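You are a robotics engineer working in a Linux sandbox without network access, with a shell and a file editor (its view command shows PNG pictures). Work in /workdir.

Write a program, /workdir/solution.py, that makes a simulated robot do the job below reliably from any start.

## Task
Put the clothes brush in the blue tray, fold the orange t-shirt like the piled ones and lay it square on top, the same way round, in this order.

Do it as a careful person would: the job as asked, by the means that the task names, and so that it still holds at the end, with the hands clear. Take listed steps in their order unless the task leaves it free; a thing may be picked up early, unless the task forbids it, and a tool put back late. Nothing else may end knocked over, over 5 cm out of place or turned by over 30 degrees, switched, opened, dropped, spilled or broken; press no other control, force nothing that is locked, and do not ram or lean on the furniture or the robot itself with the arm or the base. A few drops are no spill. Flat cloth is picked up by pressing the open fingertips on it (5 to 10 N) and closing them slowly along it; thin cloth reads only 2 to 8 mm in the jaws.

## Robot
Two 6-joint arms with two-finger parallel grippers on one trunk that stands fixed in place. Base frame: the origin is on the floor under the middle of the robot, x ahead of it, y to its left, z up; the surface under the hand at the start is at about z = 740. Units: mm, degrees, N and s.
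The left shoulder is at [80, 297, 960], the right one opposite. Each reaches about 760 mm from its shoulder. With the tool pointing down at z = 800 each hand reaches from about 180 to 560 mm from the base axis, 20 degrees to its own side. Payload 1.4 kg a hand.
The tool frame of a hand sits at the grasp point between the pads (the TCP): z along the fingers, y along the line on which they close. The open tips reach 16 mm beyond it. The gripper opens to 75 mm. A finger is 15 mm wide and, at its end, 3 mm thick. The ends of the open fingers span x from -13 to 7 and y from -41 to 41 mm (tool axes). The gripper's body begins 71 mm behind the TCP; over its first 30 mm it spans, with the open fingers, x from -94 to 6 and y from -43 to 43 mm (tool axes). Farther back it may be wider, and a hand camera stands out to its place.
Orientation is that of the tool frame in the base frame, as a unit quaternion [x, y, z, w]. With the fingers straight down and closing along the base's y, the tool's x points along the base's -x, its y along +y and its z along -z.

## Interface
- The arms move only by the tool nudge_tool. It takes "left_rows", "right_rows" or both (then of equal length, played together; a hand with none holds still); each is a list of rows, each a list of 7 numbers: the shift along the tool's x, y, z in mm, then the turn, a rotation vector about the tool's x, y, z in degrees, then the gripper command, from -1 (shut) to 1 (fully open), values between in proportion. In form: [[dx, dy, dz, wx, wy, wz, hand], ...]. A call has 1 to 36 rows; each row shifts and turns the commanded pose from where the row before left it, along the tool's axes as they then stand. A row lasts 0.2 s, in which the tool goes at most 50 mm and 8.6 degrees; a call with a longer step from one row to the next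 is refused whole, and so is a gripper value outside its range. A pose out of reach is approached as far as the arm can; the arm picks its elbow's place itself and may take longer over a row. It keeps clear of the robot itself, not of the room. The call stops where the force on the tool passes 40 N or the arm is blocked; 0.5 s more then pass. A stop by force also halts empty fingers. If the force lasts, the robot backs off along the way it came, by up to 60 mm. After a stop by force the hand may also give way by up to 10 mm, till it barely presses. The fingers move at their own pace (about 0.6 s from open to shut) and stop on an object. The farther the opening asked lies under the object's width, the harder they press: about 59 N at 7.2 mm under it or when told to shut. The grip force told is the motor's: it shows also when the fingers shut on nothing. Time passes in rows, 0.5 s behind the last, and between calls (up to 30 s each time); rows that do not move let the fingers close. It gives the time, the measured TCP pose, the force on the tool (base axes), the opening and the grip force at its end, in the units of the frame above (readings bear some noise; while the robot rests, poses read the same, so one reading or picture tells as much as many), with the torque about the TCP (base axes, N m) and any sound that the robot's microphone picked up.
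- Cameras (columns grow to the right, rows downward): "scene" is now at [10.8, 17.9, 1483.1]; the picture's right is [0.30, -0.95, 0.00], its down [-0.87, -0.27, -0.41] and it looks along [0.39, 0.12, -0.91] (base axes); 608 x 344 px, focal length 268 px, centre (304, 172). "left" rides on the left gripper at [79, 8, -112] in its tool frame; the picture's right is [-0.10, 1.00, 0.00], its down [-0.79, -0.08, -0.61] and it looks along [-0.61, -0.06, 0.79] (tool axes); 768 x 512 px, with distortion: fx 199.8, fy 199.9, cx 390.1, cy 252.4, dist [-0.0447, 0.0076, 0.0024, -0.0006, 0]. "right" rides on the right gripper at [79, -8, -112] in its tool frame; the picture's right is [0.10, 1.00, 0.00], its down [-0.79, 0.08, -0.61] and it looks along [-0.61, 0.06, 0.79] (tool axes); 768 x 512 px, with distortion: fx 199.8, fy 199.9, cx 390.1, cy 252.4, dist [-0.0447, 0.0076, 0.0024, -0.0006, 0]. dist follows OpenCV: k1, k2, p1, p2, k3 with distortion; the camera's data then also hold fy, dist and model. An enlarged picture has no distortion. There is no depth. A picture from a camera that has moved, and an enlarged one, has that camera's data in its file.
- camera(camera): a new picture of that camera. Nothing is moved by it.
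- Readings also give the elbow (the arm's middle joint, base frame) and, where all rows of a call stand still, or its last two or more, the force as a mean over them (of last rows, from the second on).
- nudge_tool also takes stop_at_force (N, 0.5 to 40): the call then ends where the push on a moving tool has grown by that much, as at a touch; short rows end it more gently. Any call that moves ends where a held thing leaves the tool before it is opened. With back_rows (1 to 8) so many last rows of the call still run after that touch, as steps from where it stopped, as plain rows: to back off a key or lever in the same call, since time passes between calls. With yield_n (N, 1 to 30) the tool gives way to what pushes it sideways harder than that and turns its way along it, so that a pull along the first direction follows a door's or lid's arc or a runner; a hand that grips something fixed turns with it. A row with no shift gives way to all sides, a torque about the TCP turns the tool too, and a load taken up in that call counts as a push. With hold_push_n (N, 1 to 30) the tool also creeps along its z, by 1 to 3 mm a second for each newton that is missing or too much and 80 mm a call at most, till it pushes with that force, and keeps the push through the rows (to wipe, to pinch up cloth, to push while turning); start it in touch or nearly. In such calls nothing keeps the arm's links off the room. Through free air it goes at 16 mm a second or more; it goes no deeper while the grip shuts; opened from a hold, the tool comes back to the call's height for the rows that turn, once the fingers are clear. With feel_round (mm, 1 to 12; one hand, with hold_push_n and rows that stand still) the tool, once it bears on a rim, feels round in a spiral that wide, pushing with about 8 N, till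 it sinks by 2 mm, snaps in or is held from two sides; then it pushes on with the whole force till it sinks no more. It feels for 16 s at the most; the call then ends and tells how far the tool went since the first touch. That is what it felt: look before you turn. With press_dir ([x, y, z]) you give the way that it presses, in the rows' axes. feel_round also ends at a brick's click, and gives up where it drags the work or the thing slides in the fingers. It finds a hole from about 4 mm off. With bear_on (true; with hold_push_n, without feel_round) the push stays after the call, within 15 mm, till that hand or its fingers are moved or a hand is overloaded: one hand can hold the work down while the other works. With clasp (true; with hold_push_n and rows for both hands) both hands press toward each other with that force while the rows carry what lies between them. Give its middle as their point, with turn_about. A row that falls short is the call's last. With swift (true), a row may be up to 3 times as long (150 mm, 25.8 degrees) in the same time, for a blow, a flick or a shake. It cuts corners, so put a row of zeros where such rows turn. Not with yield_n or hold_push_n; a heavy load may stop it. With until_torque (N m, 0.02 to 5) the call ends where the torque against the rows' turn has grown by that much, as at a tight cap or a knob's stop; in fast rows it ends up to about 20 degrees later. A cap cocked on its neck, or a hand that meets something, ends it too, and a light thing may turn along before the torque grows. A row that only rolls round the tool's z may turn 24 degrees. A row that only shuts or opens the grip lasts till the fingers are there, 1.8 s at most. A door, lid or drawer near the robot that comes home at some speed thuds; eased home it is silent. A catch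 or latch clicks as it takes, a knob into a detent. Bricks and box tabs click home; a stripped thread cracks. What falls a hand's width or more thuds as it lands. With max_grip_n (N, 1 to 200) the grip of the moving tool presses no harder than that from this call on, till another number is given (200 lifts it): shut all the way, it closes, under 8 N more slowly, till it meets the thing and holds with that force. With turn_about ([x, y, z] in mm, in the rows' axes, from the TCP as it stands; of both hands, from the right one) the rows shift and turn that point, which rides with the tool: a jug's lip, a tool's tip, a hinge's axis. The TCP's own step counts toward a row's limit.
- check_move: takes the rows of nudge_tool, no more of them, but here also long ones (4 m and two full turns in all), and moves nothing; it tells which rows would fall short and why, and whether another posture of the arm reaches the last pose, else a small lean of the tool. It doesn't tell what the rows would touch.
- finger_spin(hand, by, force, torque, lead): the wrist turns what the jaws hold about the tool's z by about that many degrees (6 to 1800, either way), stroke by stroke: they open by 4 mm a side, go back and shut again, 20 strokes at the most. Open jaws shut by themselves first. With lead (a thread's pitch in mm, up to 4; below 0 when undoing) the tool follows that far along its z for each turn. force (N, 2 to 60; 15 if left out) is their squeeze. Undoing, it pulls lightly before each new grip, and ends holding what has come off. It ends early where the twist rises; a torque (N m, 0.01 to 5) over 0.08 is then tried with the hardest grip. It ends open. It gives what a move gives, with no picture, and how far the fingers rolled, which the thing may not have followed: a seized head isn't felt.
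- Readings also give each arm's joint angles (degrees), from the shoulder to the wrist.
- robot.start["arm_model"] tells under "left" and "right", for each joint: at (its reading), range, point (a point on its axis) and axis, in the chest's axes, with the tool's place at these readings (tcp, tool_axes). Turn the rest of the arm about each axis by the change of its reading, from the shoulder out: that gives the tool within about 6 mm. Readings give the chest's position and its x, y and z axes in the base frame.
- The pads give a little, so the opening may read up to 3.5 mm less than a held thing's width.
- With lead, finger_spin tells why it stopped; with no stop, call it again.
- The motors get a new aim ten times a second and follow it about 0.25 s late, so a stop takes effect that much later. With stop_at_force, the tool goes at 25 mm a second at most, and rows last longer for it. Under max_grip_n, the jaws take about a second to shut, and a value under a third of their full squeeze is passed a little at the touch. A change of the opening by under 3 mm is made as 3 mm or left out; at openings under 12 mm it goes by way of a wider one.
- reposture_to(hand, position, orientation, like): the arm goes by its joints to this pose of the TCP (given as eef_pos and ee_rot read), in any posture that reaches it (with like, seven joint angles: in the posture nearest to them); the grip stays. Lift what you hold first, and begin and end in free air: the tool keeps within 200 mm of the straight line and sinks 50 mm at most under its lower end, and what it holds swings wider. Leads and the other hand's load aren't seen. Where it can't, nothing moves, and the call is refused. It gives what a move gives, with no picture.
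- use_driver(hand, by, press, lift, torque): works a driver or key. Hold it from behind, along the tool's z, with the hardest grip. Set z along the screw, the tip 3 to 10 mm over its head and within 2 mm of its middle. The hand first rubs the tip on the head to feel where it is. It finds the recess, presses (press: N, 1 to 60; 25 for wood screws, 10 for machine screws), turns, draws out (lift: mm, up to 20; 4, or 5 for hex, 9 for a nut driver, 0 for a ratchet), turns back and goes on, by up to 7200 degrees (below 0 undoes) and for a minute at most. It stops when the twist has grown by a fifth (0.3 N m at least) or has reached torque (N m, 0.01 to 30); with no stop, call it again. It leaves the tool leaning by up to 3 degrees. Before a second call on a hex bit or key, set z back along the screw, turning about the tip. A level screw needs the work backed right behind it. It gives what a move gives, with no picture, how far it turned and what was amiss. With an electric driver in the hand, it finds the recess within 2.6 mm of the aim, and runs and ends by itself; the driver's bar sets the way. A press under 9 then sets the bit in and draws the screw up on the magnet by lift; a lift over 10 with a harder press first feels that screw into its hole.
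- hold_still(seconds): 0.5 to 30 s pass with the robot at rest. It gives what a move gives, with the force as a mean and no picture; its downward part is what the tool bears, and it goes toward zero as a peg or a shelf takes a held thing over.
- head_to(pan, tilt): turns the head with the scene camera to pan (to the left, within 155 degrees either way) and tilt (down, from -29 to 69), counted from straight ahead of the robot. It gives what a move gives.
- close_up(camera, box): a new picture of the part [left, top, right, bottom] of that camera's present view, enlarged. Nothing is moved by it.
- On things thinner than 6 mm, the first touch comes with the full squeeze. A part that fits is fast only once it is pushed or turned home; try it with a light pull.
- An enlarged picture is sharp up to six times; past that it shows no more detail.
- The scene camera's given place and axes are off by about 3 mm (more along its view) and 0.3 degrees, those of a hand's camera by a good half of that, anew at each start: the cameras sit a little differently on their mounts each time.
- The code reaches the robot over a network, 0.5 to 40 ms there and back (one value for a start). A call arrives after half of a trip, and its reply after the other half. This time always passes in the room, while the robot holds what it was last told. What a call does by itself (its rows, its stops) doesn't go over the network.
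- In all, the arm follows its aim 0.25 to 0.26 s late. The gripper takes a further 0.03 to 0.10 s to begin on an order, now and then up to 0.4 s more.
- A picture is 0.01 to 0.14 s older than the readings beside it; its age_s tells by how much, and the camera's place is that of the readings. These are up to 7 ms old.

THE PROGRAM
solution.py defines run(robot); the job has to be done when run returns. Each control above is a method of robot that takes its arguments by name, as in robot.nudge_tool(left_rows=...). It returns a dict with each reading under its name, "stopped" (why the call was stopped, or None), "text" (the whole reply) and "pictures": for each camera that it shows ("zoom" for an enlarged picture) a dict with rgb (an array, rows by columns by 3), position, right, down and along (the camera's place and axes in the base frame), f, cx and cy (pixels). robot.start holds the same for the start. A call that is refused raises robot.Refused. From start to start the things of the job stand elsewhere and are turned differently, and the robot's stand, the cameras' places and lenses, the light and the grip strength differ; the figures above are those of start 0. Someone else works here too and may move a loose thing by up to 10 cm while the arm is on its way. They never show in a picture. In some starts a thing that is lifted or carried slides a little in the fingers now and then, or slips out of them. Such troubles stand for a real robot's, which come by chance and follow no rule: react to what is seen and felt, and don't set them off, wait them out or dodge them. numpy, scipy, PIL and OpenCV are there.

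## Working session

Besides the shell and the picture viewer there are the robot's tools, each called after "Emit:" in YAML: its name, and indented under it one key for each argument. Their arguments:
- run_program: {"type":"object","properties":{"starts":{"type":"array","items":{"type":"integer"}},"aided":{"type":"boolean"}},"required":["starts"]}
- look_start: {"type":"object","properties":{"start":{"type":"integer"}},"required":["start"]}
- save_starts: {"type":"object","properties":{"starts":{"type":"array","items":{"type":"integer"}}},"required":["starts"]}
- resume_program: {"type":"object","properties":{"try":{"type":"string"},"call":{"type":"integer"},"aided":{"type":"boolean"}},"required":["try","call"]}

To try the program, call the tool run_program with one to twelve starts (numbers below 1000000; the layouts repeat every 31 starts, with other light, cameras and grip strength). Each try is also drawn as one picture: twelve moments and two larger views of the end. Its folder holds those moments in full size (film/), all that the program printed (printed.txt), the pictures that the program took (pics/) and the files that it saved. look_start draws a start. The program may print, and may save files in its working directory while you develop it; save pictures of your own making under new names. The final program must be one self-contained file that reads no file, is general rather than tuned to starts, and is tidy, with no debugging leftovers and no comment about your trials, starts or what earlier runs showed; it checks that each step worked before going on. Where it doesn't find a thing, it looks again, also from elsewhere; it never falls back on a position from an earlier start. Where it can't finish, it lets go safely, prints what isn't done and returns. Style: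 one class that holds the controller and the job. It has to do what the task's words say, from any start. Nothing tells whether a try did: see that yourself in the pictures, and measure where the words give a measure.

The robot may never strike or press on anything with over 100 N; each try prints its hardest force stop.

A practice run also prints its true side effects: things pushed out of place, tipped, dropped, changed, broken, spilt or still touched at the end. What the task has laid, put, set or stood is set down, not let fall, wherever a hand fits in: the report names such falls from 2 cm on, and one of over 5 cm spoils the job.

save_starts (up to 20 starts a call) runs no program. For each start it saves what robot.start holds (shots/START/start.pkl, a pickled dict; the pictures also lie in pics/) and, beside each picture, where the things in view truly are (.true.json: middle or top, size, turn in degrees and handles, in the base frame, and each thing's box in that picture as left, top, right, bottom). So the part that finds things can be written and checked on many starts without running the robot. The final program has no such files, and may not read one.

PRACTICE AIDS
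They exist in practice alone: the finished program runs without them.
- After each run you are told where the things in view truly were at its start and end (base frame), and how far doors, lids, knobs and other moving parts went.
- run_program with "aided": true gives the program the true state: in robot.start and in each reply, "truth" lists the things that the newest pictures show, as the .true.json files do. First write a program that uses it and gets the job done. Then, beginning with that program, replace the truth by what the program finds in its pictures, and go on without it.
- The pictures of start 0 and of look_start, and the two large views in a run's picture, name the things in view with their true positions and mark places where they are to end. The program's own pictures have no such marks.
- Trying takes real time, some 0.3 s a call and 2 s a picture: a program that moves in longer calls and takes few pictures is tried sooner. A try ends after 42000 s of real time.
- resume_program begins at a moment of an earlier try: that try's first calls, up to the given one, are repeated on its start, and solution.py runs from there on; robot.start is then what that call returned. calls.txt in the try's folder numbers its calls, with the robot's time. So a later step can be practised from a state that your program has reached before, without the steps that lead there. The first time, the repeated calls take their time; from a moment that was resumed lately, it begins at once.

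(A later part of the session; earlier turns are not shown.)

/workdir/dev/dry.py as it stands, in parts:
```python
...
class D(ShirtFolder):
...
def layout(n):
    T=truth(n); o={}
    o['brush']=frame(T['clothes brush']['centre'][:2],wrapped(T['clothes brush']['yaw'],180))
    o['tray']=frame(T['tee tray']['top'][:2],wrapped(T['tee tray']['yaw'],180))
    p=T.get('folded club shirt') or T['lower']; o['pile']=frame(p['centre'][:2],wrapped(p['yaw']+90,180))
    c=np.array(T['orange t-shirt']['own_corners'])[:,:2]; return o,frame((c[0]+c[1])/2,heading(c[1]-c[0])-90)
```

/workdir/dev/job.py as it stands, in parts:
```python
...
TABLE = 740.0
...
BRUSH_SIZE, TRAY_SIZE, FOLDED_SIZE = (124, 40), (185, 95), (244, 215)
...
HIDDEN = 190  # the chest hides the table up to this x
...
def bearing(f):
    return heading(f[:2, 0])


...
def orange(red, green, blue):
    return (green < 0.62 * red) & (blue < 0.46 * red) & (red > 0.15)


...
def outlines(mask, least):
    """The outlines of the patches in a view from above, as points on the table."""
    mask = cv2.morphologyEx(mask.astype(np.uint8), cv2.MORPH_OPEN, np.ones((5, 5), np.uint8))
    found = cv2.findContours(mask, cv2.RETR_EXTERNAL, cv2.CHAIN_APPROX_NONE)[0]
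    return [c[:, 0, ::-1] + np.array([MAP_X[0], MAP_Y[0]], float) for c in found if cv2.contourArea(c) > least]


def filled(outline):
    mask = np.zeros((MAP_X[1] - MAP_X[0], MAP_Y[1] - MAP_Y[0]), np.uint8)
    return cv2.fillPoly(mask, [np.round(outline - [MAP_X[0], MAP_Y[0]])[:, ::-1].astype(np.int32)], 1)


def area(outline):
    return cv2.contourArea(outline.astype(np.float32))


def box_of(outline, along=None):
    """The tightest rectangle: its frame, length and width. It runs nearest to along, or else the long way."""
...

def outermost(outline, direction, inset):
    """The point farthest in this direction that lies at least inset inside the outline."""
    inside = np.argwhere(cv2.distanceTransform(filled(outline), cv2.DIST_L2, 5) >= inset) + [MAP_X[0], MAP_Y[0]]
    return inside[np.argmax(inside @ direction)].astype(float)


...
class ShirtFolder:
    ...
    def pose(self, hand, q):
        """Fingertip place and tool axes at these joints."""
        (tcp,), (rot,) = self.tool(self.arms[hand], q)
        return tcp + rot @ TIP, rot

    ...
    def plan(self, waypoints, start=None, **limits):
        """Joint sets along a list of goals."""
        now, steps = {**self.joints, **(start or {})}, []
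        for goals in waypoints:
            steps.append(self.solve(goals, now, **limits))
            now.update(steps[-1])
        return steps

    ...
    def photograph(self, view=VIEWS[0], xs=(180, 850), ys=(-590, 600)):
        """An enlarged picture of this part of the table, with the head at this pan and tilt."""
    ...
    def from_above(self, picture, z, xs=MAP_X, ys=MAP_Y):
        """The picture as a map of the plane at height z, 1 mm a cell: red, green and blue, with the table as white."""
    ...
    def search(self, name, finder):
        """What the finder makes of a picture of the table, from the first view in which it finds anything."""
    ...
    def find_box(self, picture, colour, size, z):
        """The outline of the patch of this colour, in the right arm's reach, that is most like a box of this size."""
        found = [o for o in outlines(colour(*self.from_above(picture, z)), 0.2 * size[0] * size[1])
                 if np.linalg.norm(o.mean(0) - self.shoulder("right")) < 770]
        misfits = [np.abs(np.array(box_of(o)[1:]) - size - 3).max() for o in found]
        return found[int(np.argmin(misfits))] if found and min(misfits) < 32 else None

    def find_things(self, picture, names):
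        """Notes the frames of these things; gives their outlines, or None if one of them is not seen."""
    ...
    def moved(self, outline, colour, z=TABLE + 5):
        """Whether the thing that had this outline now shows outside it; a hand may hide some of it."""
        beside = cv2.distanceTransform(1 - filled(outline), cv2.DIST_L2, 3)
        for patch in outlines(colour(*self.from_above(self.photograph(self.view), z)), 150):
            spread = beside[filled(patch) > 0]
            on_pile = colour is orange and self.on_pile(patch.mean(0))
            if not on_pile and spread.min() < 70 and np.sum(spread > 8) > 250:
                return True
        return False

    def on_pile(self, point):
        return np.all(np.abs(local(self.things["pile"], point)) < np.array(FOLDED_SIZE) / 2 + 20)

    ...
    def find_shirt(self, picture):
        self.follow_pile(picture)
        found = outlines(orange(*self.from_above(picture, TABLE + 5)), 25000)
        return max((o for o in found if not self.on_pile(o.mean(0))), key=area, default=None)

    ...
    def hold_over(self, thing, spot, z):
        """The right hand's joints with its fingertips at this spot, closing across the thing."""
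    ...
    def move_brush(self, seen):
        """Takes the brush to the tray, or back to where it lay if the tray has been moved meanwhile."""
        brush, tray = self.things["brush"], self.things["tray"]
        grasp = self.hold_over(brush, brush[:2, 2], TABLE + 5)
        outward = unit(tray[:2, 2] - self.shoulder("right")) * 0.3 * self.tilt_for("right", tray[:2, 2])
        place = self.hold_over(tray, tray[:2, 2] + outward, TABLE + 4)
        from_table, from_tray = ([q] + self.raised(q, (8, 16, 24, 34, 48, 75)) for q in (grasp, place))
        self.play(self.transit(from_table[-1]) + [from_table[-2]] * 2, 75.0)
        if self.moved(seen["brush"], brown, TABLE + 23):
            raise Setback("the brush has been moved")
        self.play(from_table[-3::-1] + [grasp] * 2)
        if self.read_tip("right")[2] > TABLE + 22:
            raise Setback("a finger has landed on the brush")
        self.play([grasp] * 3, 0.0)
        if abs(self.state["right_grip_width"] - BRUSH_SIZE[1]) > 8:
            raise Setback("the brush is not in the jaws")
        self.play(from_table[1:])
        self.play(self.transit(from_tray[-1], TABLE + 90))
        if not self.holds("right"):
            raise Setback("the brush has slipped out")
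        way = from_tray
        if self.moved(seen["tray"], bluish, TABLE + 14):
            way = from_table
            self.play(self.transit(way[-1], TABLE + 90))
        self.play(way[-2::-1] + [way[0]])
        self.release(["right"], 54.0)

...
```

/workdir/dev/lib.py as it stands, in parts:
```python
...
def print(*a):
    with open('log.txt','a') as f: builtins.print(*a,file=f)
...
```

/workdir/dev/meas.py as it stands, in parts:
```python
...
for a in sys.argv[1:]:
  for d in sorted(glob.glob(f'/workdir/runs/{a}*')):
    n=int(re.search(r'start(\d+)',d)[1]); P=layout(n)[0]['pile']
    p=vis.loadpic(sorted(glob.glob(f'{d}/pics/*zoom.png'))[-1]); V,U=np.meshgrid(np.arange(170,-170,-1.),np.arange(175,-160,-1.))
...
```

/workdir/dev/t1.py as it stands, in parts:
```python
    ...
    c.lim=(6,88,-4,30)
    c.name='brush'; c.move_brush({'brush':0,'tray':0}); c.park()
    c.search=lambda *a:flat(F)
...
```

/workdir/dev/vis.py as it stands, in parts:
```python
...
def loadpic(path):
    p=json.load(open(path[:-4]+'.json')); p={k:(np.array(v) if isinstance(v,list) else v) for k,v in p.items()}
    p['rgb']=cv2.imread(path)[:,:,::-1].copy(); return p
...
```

View /workdir/dev/t.png

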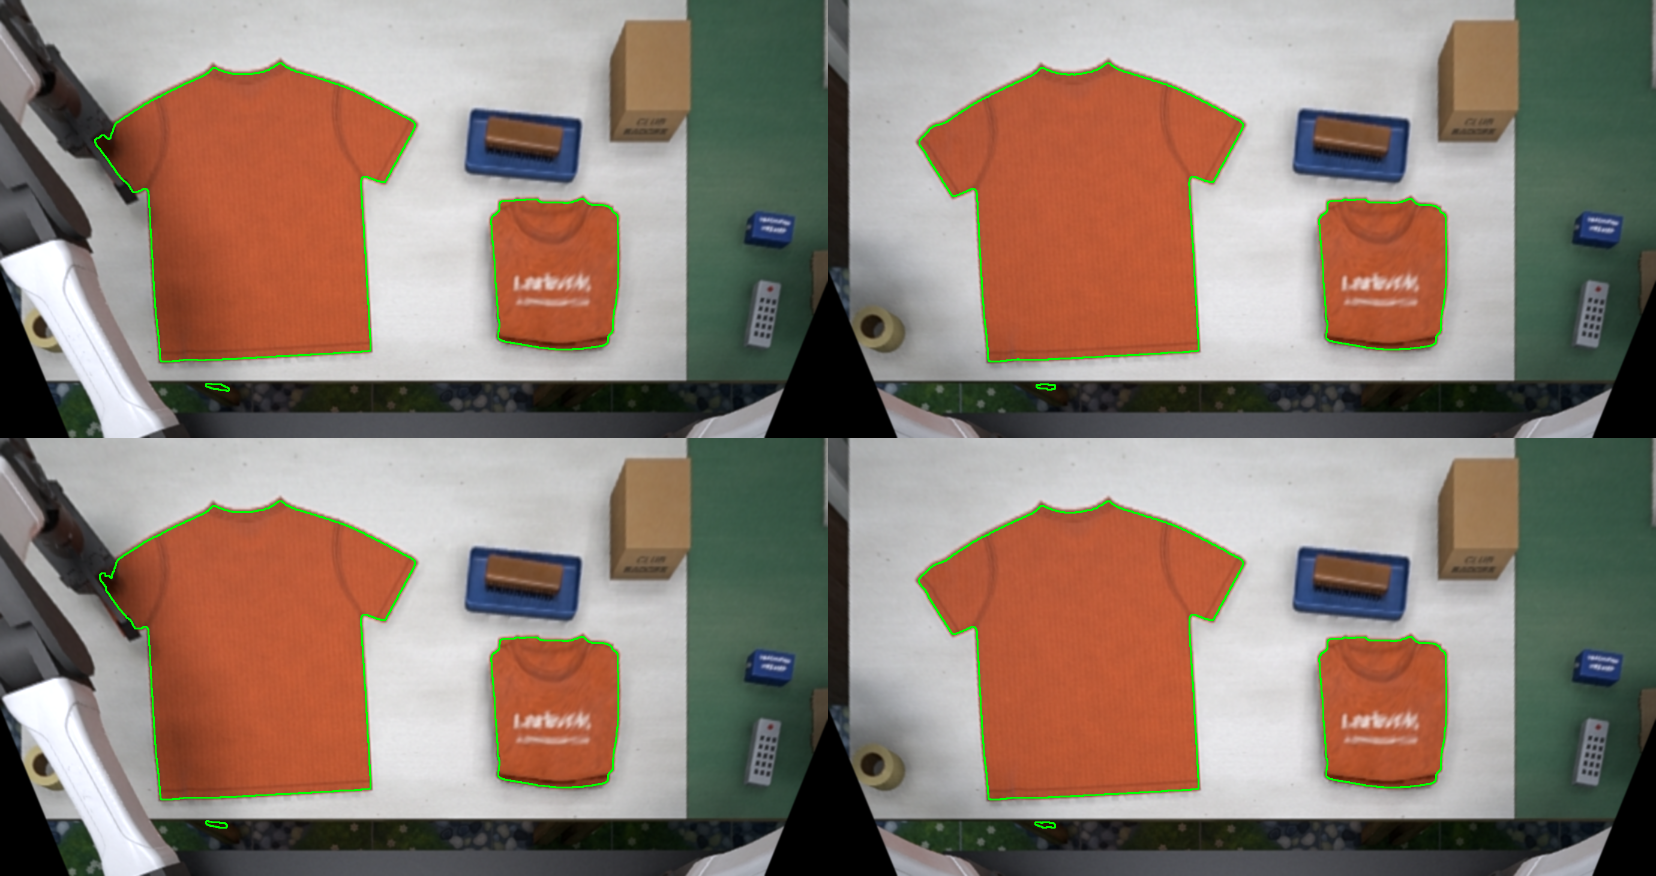

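```bash
cd /workdir/dev; cat > t15.py <<'E'
# what the check for a moved shirt sees at each pinch of these runs
from dry import *
import vis,glob,sys,re,os
from multiprocessing import Pool
def one(d):
    n=int(re.search(r'start(\d+)',d)[1]); c=D(); c.things,F=layout(n)
    fs=sorted(glob.glob(d+'/pics/*.png')); out=[]
    zs=[i for i,f in enumerate(fs) if 'zoom' in f]
    for a,b in zip(zs[3:],zs[4:]):
        if not((b+1<len(fs) and 'zoom' not in fs[b+1]) or (n==789 and int(os.path.basename(fs[b])[:3])%6==0 and b>len(fs)-18)): continue
        try:
            k=zs.index(a); pa=vis.loadpic(fs[a])
            o=c.find_shirt(pa)
            if o is None or area(o)<30000: o=c.find_shirt(vis.loadpic(fs[zs[k-1]]))
            v=c.from_above(vis.loadpic(fs[b]),TABLE+5)
            beside=cv2.distanceTransform(1-filled(o),cv2.DIST_L2,3); g=[0]
            for p in outlines(orange(*v),150):
                s=beside[filled(p)>0]
                if not c.on_pile(p.mean(0)) and s.min()<70: g.append(int(np.sum(s>8)))
            out.append(max(g))
        except Exception as e: out.append(-1)
    return os.path.basename(d),out
ds=[d for a in sys.argv[1:] for d in sorted(glob.glob(f'/workdir/runs/{a}*'))]
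with Pool(8) as p:
    for r in p.map(one,ds): print(*r)
E
python t15.py 053 054 063 064
```

```text
053_start713 [0, 0, 0, 0, 0, 0]
053_start714 [0, 0, 0, 0, 0, 0]
053_start716 [0, 0, 0, 0, 0, 0]
053_start717 [0, 0, 0, 0, 0, 0]
053_start718 [0, 0, 0, 0, 0, 0]
053_start722 [0, 0, 0, 0, 0, 0]
053_start725 [0, 0, 0, 0, 0, 0]
053_start727 [0, 0, 0, 0, 0, 0]
053_start731 [0, 0, 0, 0, 0, 0]
053_start736 [0, 0, 0, 0, 0, 0]
053_start739 [0, 0, 0, 0, 0, 0]
053_start742 [0, 0, 0, 0, 0, 0]
054_start746 [0, 0, 0, 0, 0, 0]
054_start750 [0, 0, 0, 0, 0, 0]
054_start751 [0, 0, 0, 0, 0, 0]
054_start752 [0, 0, 0, 0, 0, 0]
054_start754 [0, 0, 0, 0, 0, 0]
054_start755 [0, 0, 0, 0, 0, 0]
054_start757 [0, 0, 0, 0, 0, 0, 0]
054_start759 [0, 0, 0, 0, 0, 0]
054_start760 [0, 0, 0, 0, 0, 0]
054_start763 [0, 0, 0, 0, 0, 0]
054_start765 [0, 0, 0, 0, 0, 0]
054_start768 [0, 0, 0, 0, 0, 0]
063_start775 [0, 0, 0, 0, 0, 0, 0]
063_start776 [0, 0, 0, 0, 0, 0, 0, 0, 0, 0]
063_start777 [0, 0, 0, 0, 0, 0]
063_start778 [0, 0, 0, 0, 0, 0]
063_start779 [0, 0, 0, 0, 0, 0]
063_start780 [0, 0, 0, 0, 0, 0]
063_start781 [0, 0, 0, 0, 0, 0]
063_start782 [0, 0, 0, 0, 0, 0]
063_start783 [0, 0, 0, 0, 0, 0]
063_start784 [0, 0, 0, 0, 0, 0]
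063_start785 [0, 0, 0, 0, 0, 0]
063_start786 [0, 0, 0, 0, 0, 0]
064_start787 [0, 0, 0, 0, 0, 0]
064_start788 [0, 0, 0, 0, 0, 0]
064_start789 [289, 261, 282, 285, 293, 375, 312, 286]
064_start790 [0, 0, 0, 0, 0, 0]
064_start791 [0, 0, 0, 0, 0, 0]
064_start792 [0, 0, 0, 0, 0, 0]
064_start793 [0, 0, 0, 0, 0, 0]
064_start794 [0, 0, 0, 0, 0, 0]
064_start795 [0, 0, 0, 0, 0, 0]
064_start796 [0, 0, 0, 0, 0, 0]
064_start797 [0, 0, 0, 0, 0, 0]
064_start798 [0, 0, 0, 0, 0, 0]
```

```bash
cd /workdir/dev; python - <<'E'
s=open('job.py').read()
old="""        for patch in outlines(colour(*self.from_above(self.photograph(self.view), z)), 150):
"""
new="""        for patch in outlines(colour(*self.from_above(self.photograph(self.view), z)), 0.03 * area(outline)):
"""
assert s.count(old)==1
open('job.py','w').write(s.replace(old,new))
E
awk 'length>120' job.py; cat seq.py; ls ../runs/063_start776/pics | grep png | tr '\n' ' '
```

```text
# seq.py DIR x0 x1 y0 y1 scale cols names... : pictures of a try mapped on the table
import vis,sys,glob,cv2,numpy as np
d=sys.argv[1]; x0,x1,y0,y1=map(int,sys.argv[2:6]); s=float(sys.argv[6]); cols=int(sys.argv[7]); ims=[]
for n in sys.argv[8:]:
    f=glob.glob(f'/workdir/runs/{d}/pics/{int(n):03d}_*.png')[0]
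    im=vis.topdown(vis.loadpic(f),x0,x1,y0,y1,z=745,s=s,grid=False); im=np.clip(im*(225/np.percentile(im,92)),0,255).astype(np.uint8)
    cv2.putText(im,n,(3,14),0,.5,(0,0,255),1); ims.append(im)
ims+=[ims[0]*0]*(-len(ims)%cols); vis.save('t.png',np.vstack([np.hstack(ims[i:i+cols]) for i in range(0,len(ims),cols)]))
000_left.png 000_right.png 000_scene.png 003_scene.png 004_zoom.png 005_zoom.png 007_left.png 010_left.png 013_left.png 015_left.png 018_left.png 020_zoom.png 023_right.png 025_right.png 027_right.png 030_right.png 032_right.png 035_zoom.png 037_zoom.png 041_zoom.png 043_scene.png 044_zoom.png 046_scene.png 047_zoom.png 049_scene.png 050_zoom.png 052_zoom.png 059_zoom.png 065_scene.png 066_zoom.png 067_zoom.png 069_zoom.png 070_left.png 076_left.png 084_zoom.png 086_zoom.png 087_left.png 095_zoom.png 097_zoom.png 098_left.png 106_zoom.png 109_zoom.png 110_left.png 117_zoom.png 122_zoom.png 125_zoom.png 126_left.png 127_right.png 137_zoom.png 143_zoom.png 144_zoom.png 147_zoom.png 148_left.png 149_right.png 162_zoom.png 163_zoom.png 
```

```bash
cd /workdir/dev; python seq.py 063_start776 170 760 -480 520 0.42 4 35 37 41 44 52 59 66 84
```

```text
(no output)
```

View /workdir/dev/t.png

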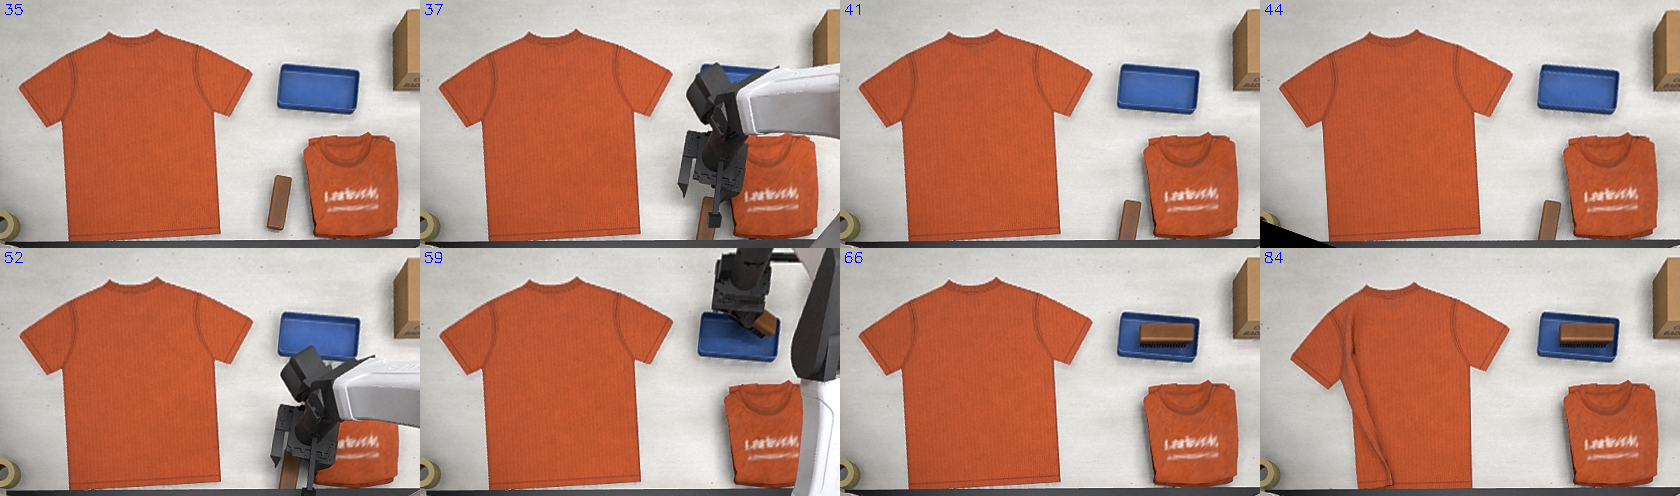

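```bash
cd /workdir/dev; python - <<'E'
s=open('job.py').read()
def rep(old,new):
    global s
    assert s.count(old)==1,old
    s=s.replace(old,new)
rep('''def outermost(outline''','''def unseen(outline, length):
    """How much the chest hides of the near end of a thing of this length."""
    return max(length - box_of(outline)[1], 0.0) if outline[:, 0].min() < HIDDEN + 5 else 0.0


def outermost(outline''')
rep('''        misfits = [np.abs(np.array(box_of(o)[1:]) - size - 3).max() for o in found]
''','''        misfits = [np.abs(np.add(box_of(o)[1:], [0.7 * unseen(o, size[0]), 0]) - size - 3).max() for o in found]
''')
rep('''        place = self.hold_over(tray, tray[:2, 2] + outward, TABLE + 4)
''','''        place = self.hold_over(tray, tray[:2, 2] + outward, TABLE + 4)
        (_, taken), (tip, laid) = (self.pose("right", q["right"]) for q in (grasp, place))
        off_centre = laid @ taken.T @ brush[:, 0] * unseen(seen["brush"], BRUSH_SIZE[0]) / 2
        if off_centre.any():
            place = self.plan([{"right": (tip + off_centre * [1, 1, 0], laid)}], place)[0]
''')
open('job.py','w').write(s)
E
awk 'length>120' job.py
cat > t16.py <<'E'
from dry import *
import vis,glob,re,os,job_v12
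from multiprocessing import Pool
c=D()
for k in (35,41,44,47,50):
    p=vis.loadpic(glob.glob(f'/workdir/runs/063_start776/pics/{k:03d}_zoom.png')[0])
    s=c.find_things(p,("brush","tray","pile"))
    print(k,None if s is None else (c.things['brush'][:2,2].round(),round(bearing(c.things['brush'])),np.round(box_of(s['brush'])[1:]),s['brush'][:,0].min(),unseen(s['brush'],124)))
def one(d):
    c=D(); out=[]
    for f in sorted(glob.glob(d+'/pics/*zoom.png'))[:7]:
        p=vis.loadpic(f)
        for kind in ((brown,BRUSH_SIZE,TABLE+23),(bluish,TRAY_SIZE,TABLE+14),(orange,FOLDED_SIZE,TABLE+22)):
            a=c.find_box(p,*kind); b=job_v12.ShirtFolder.find_box(c,p,*kind)
            if (a is None)!=(b is None) or (a is not None and np.abs(a.mean(0)-b.mean(0)).max()>1): out.append((f[-12:-9],kind[1],None if a is None else a.mean(0).round().tolist(),None if b is None else b.mean(0).round().tolist()))
    return os.path.basename(d),out
with Pool(8) as p:
    for r in p.map(one,[d for a in ('053','054','063','064') for d in sorted(glob.glob(f'/workdir/runs/{a}*'))]):
        if r[1]: print(*r)
E
python t16.py; grep -n "" ../runs/063_start776/calls.txt | sed -n 28,40p
```

```text
35 (array([ 272., -140.]), -10, array([124.,  39.]), np.float64(210.0), 0.0)
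41 (array([ 230., -165.]), -9, array([93., 40.]), np.float64(187.0), np.float64(31.03278130098724))
44 (array([ 230., -165.]), -9, array([92., 39.]), np.float64(187.0), np.float64(31.657435211856722))
47 (array([ 231., -166.]), -9, array([93., 39.]), np.float64(188.0), np.float64(31.114571511079504))
50 (array([ 229., -166.]), -9, array([95., 39.]), np.float64(185.0), np.float64(28.64858530154885))
053_start716 [('037', (124, 40), [230.0, -167.0], [616.0, -471.0]), ('037', (244, 215), [295.0, -355.0], None)]
063_start776 [('037', (124, 40), [232.0, -156.0], [646.0, -424.0]), ('041', (124, 40), [230.0, -164.0], None), ('044', (124, 40), [230.0, -165.0], None)]
28:28 44.0 s nudge_tool
29:29 44.0 s close_up
30:30 48.1 s nudge_tool
31:31 48.2 s close_up
32:32 50.6 s nudge_tool
33:33 53.8 s nudge_tool
34:34 53.8 s close_up
35:35 55.3 s head_to
36:36 55.4 s camera
37:37 55.4 s close_up
38:38 57.1 s head_to
39:39 57.2 s camera
40:40 57.2 s close_up
```

```bash
cd /workdir/dev; sed -i "s/c.move_brush({'brush':0,'tray':0})/c.move_brush({'brush':rect(c.things['brush'],-62,62,40),'tray':0})/" t1.py; python t1.py 1 3 7 | head -20; cp job.py job_v13.py; cp job.py ../solution.py
```

```text
1 [194. 177.] [ 310. -307.]
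3 [194. 127.] [ 322. -346.]
7 [244. 227.] [ 365. -274.]
```

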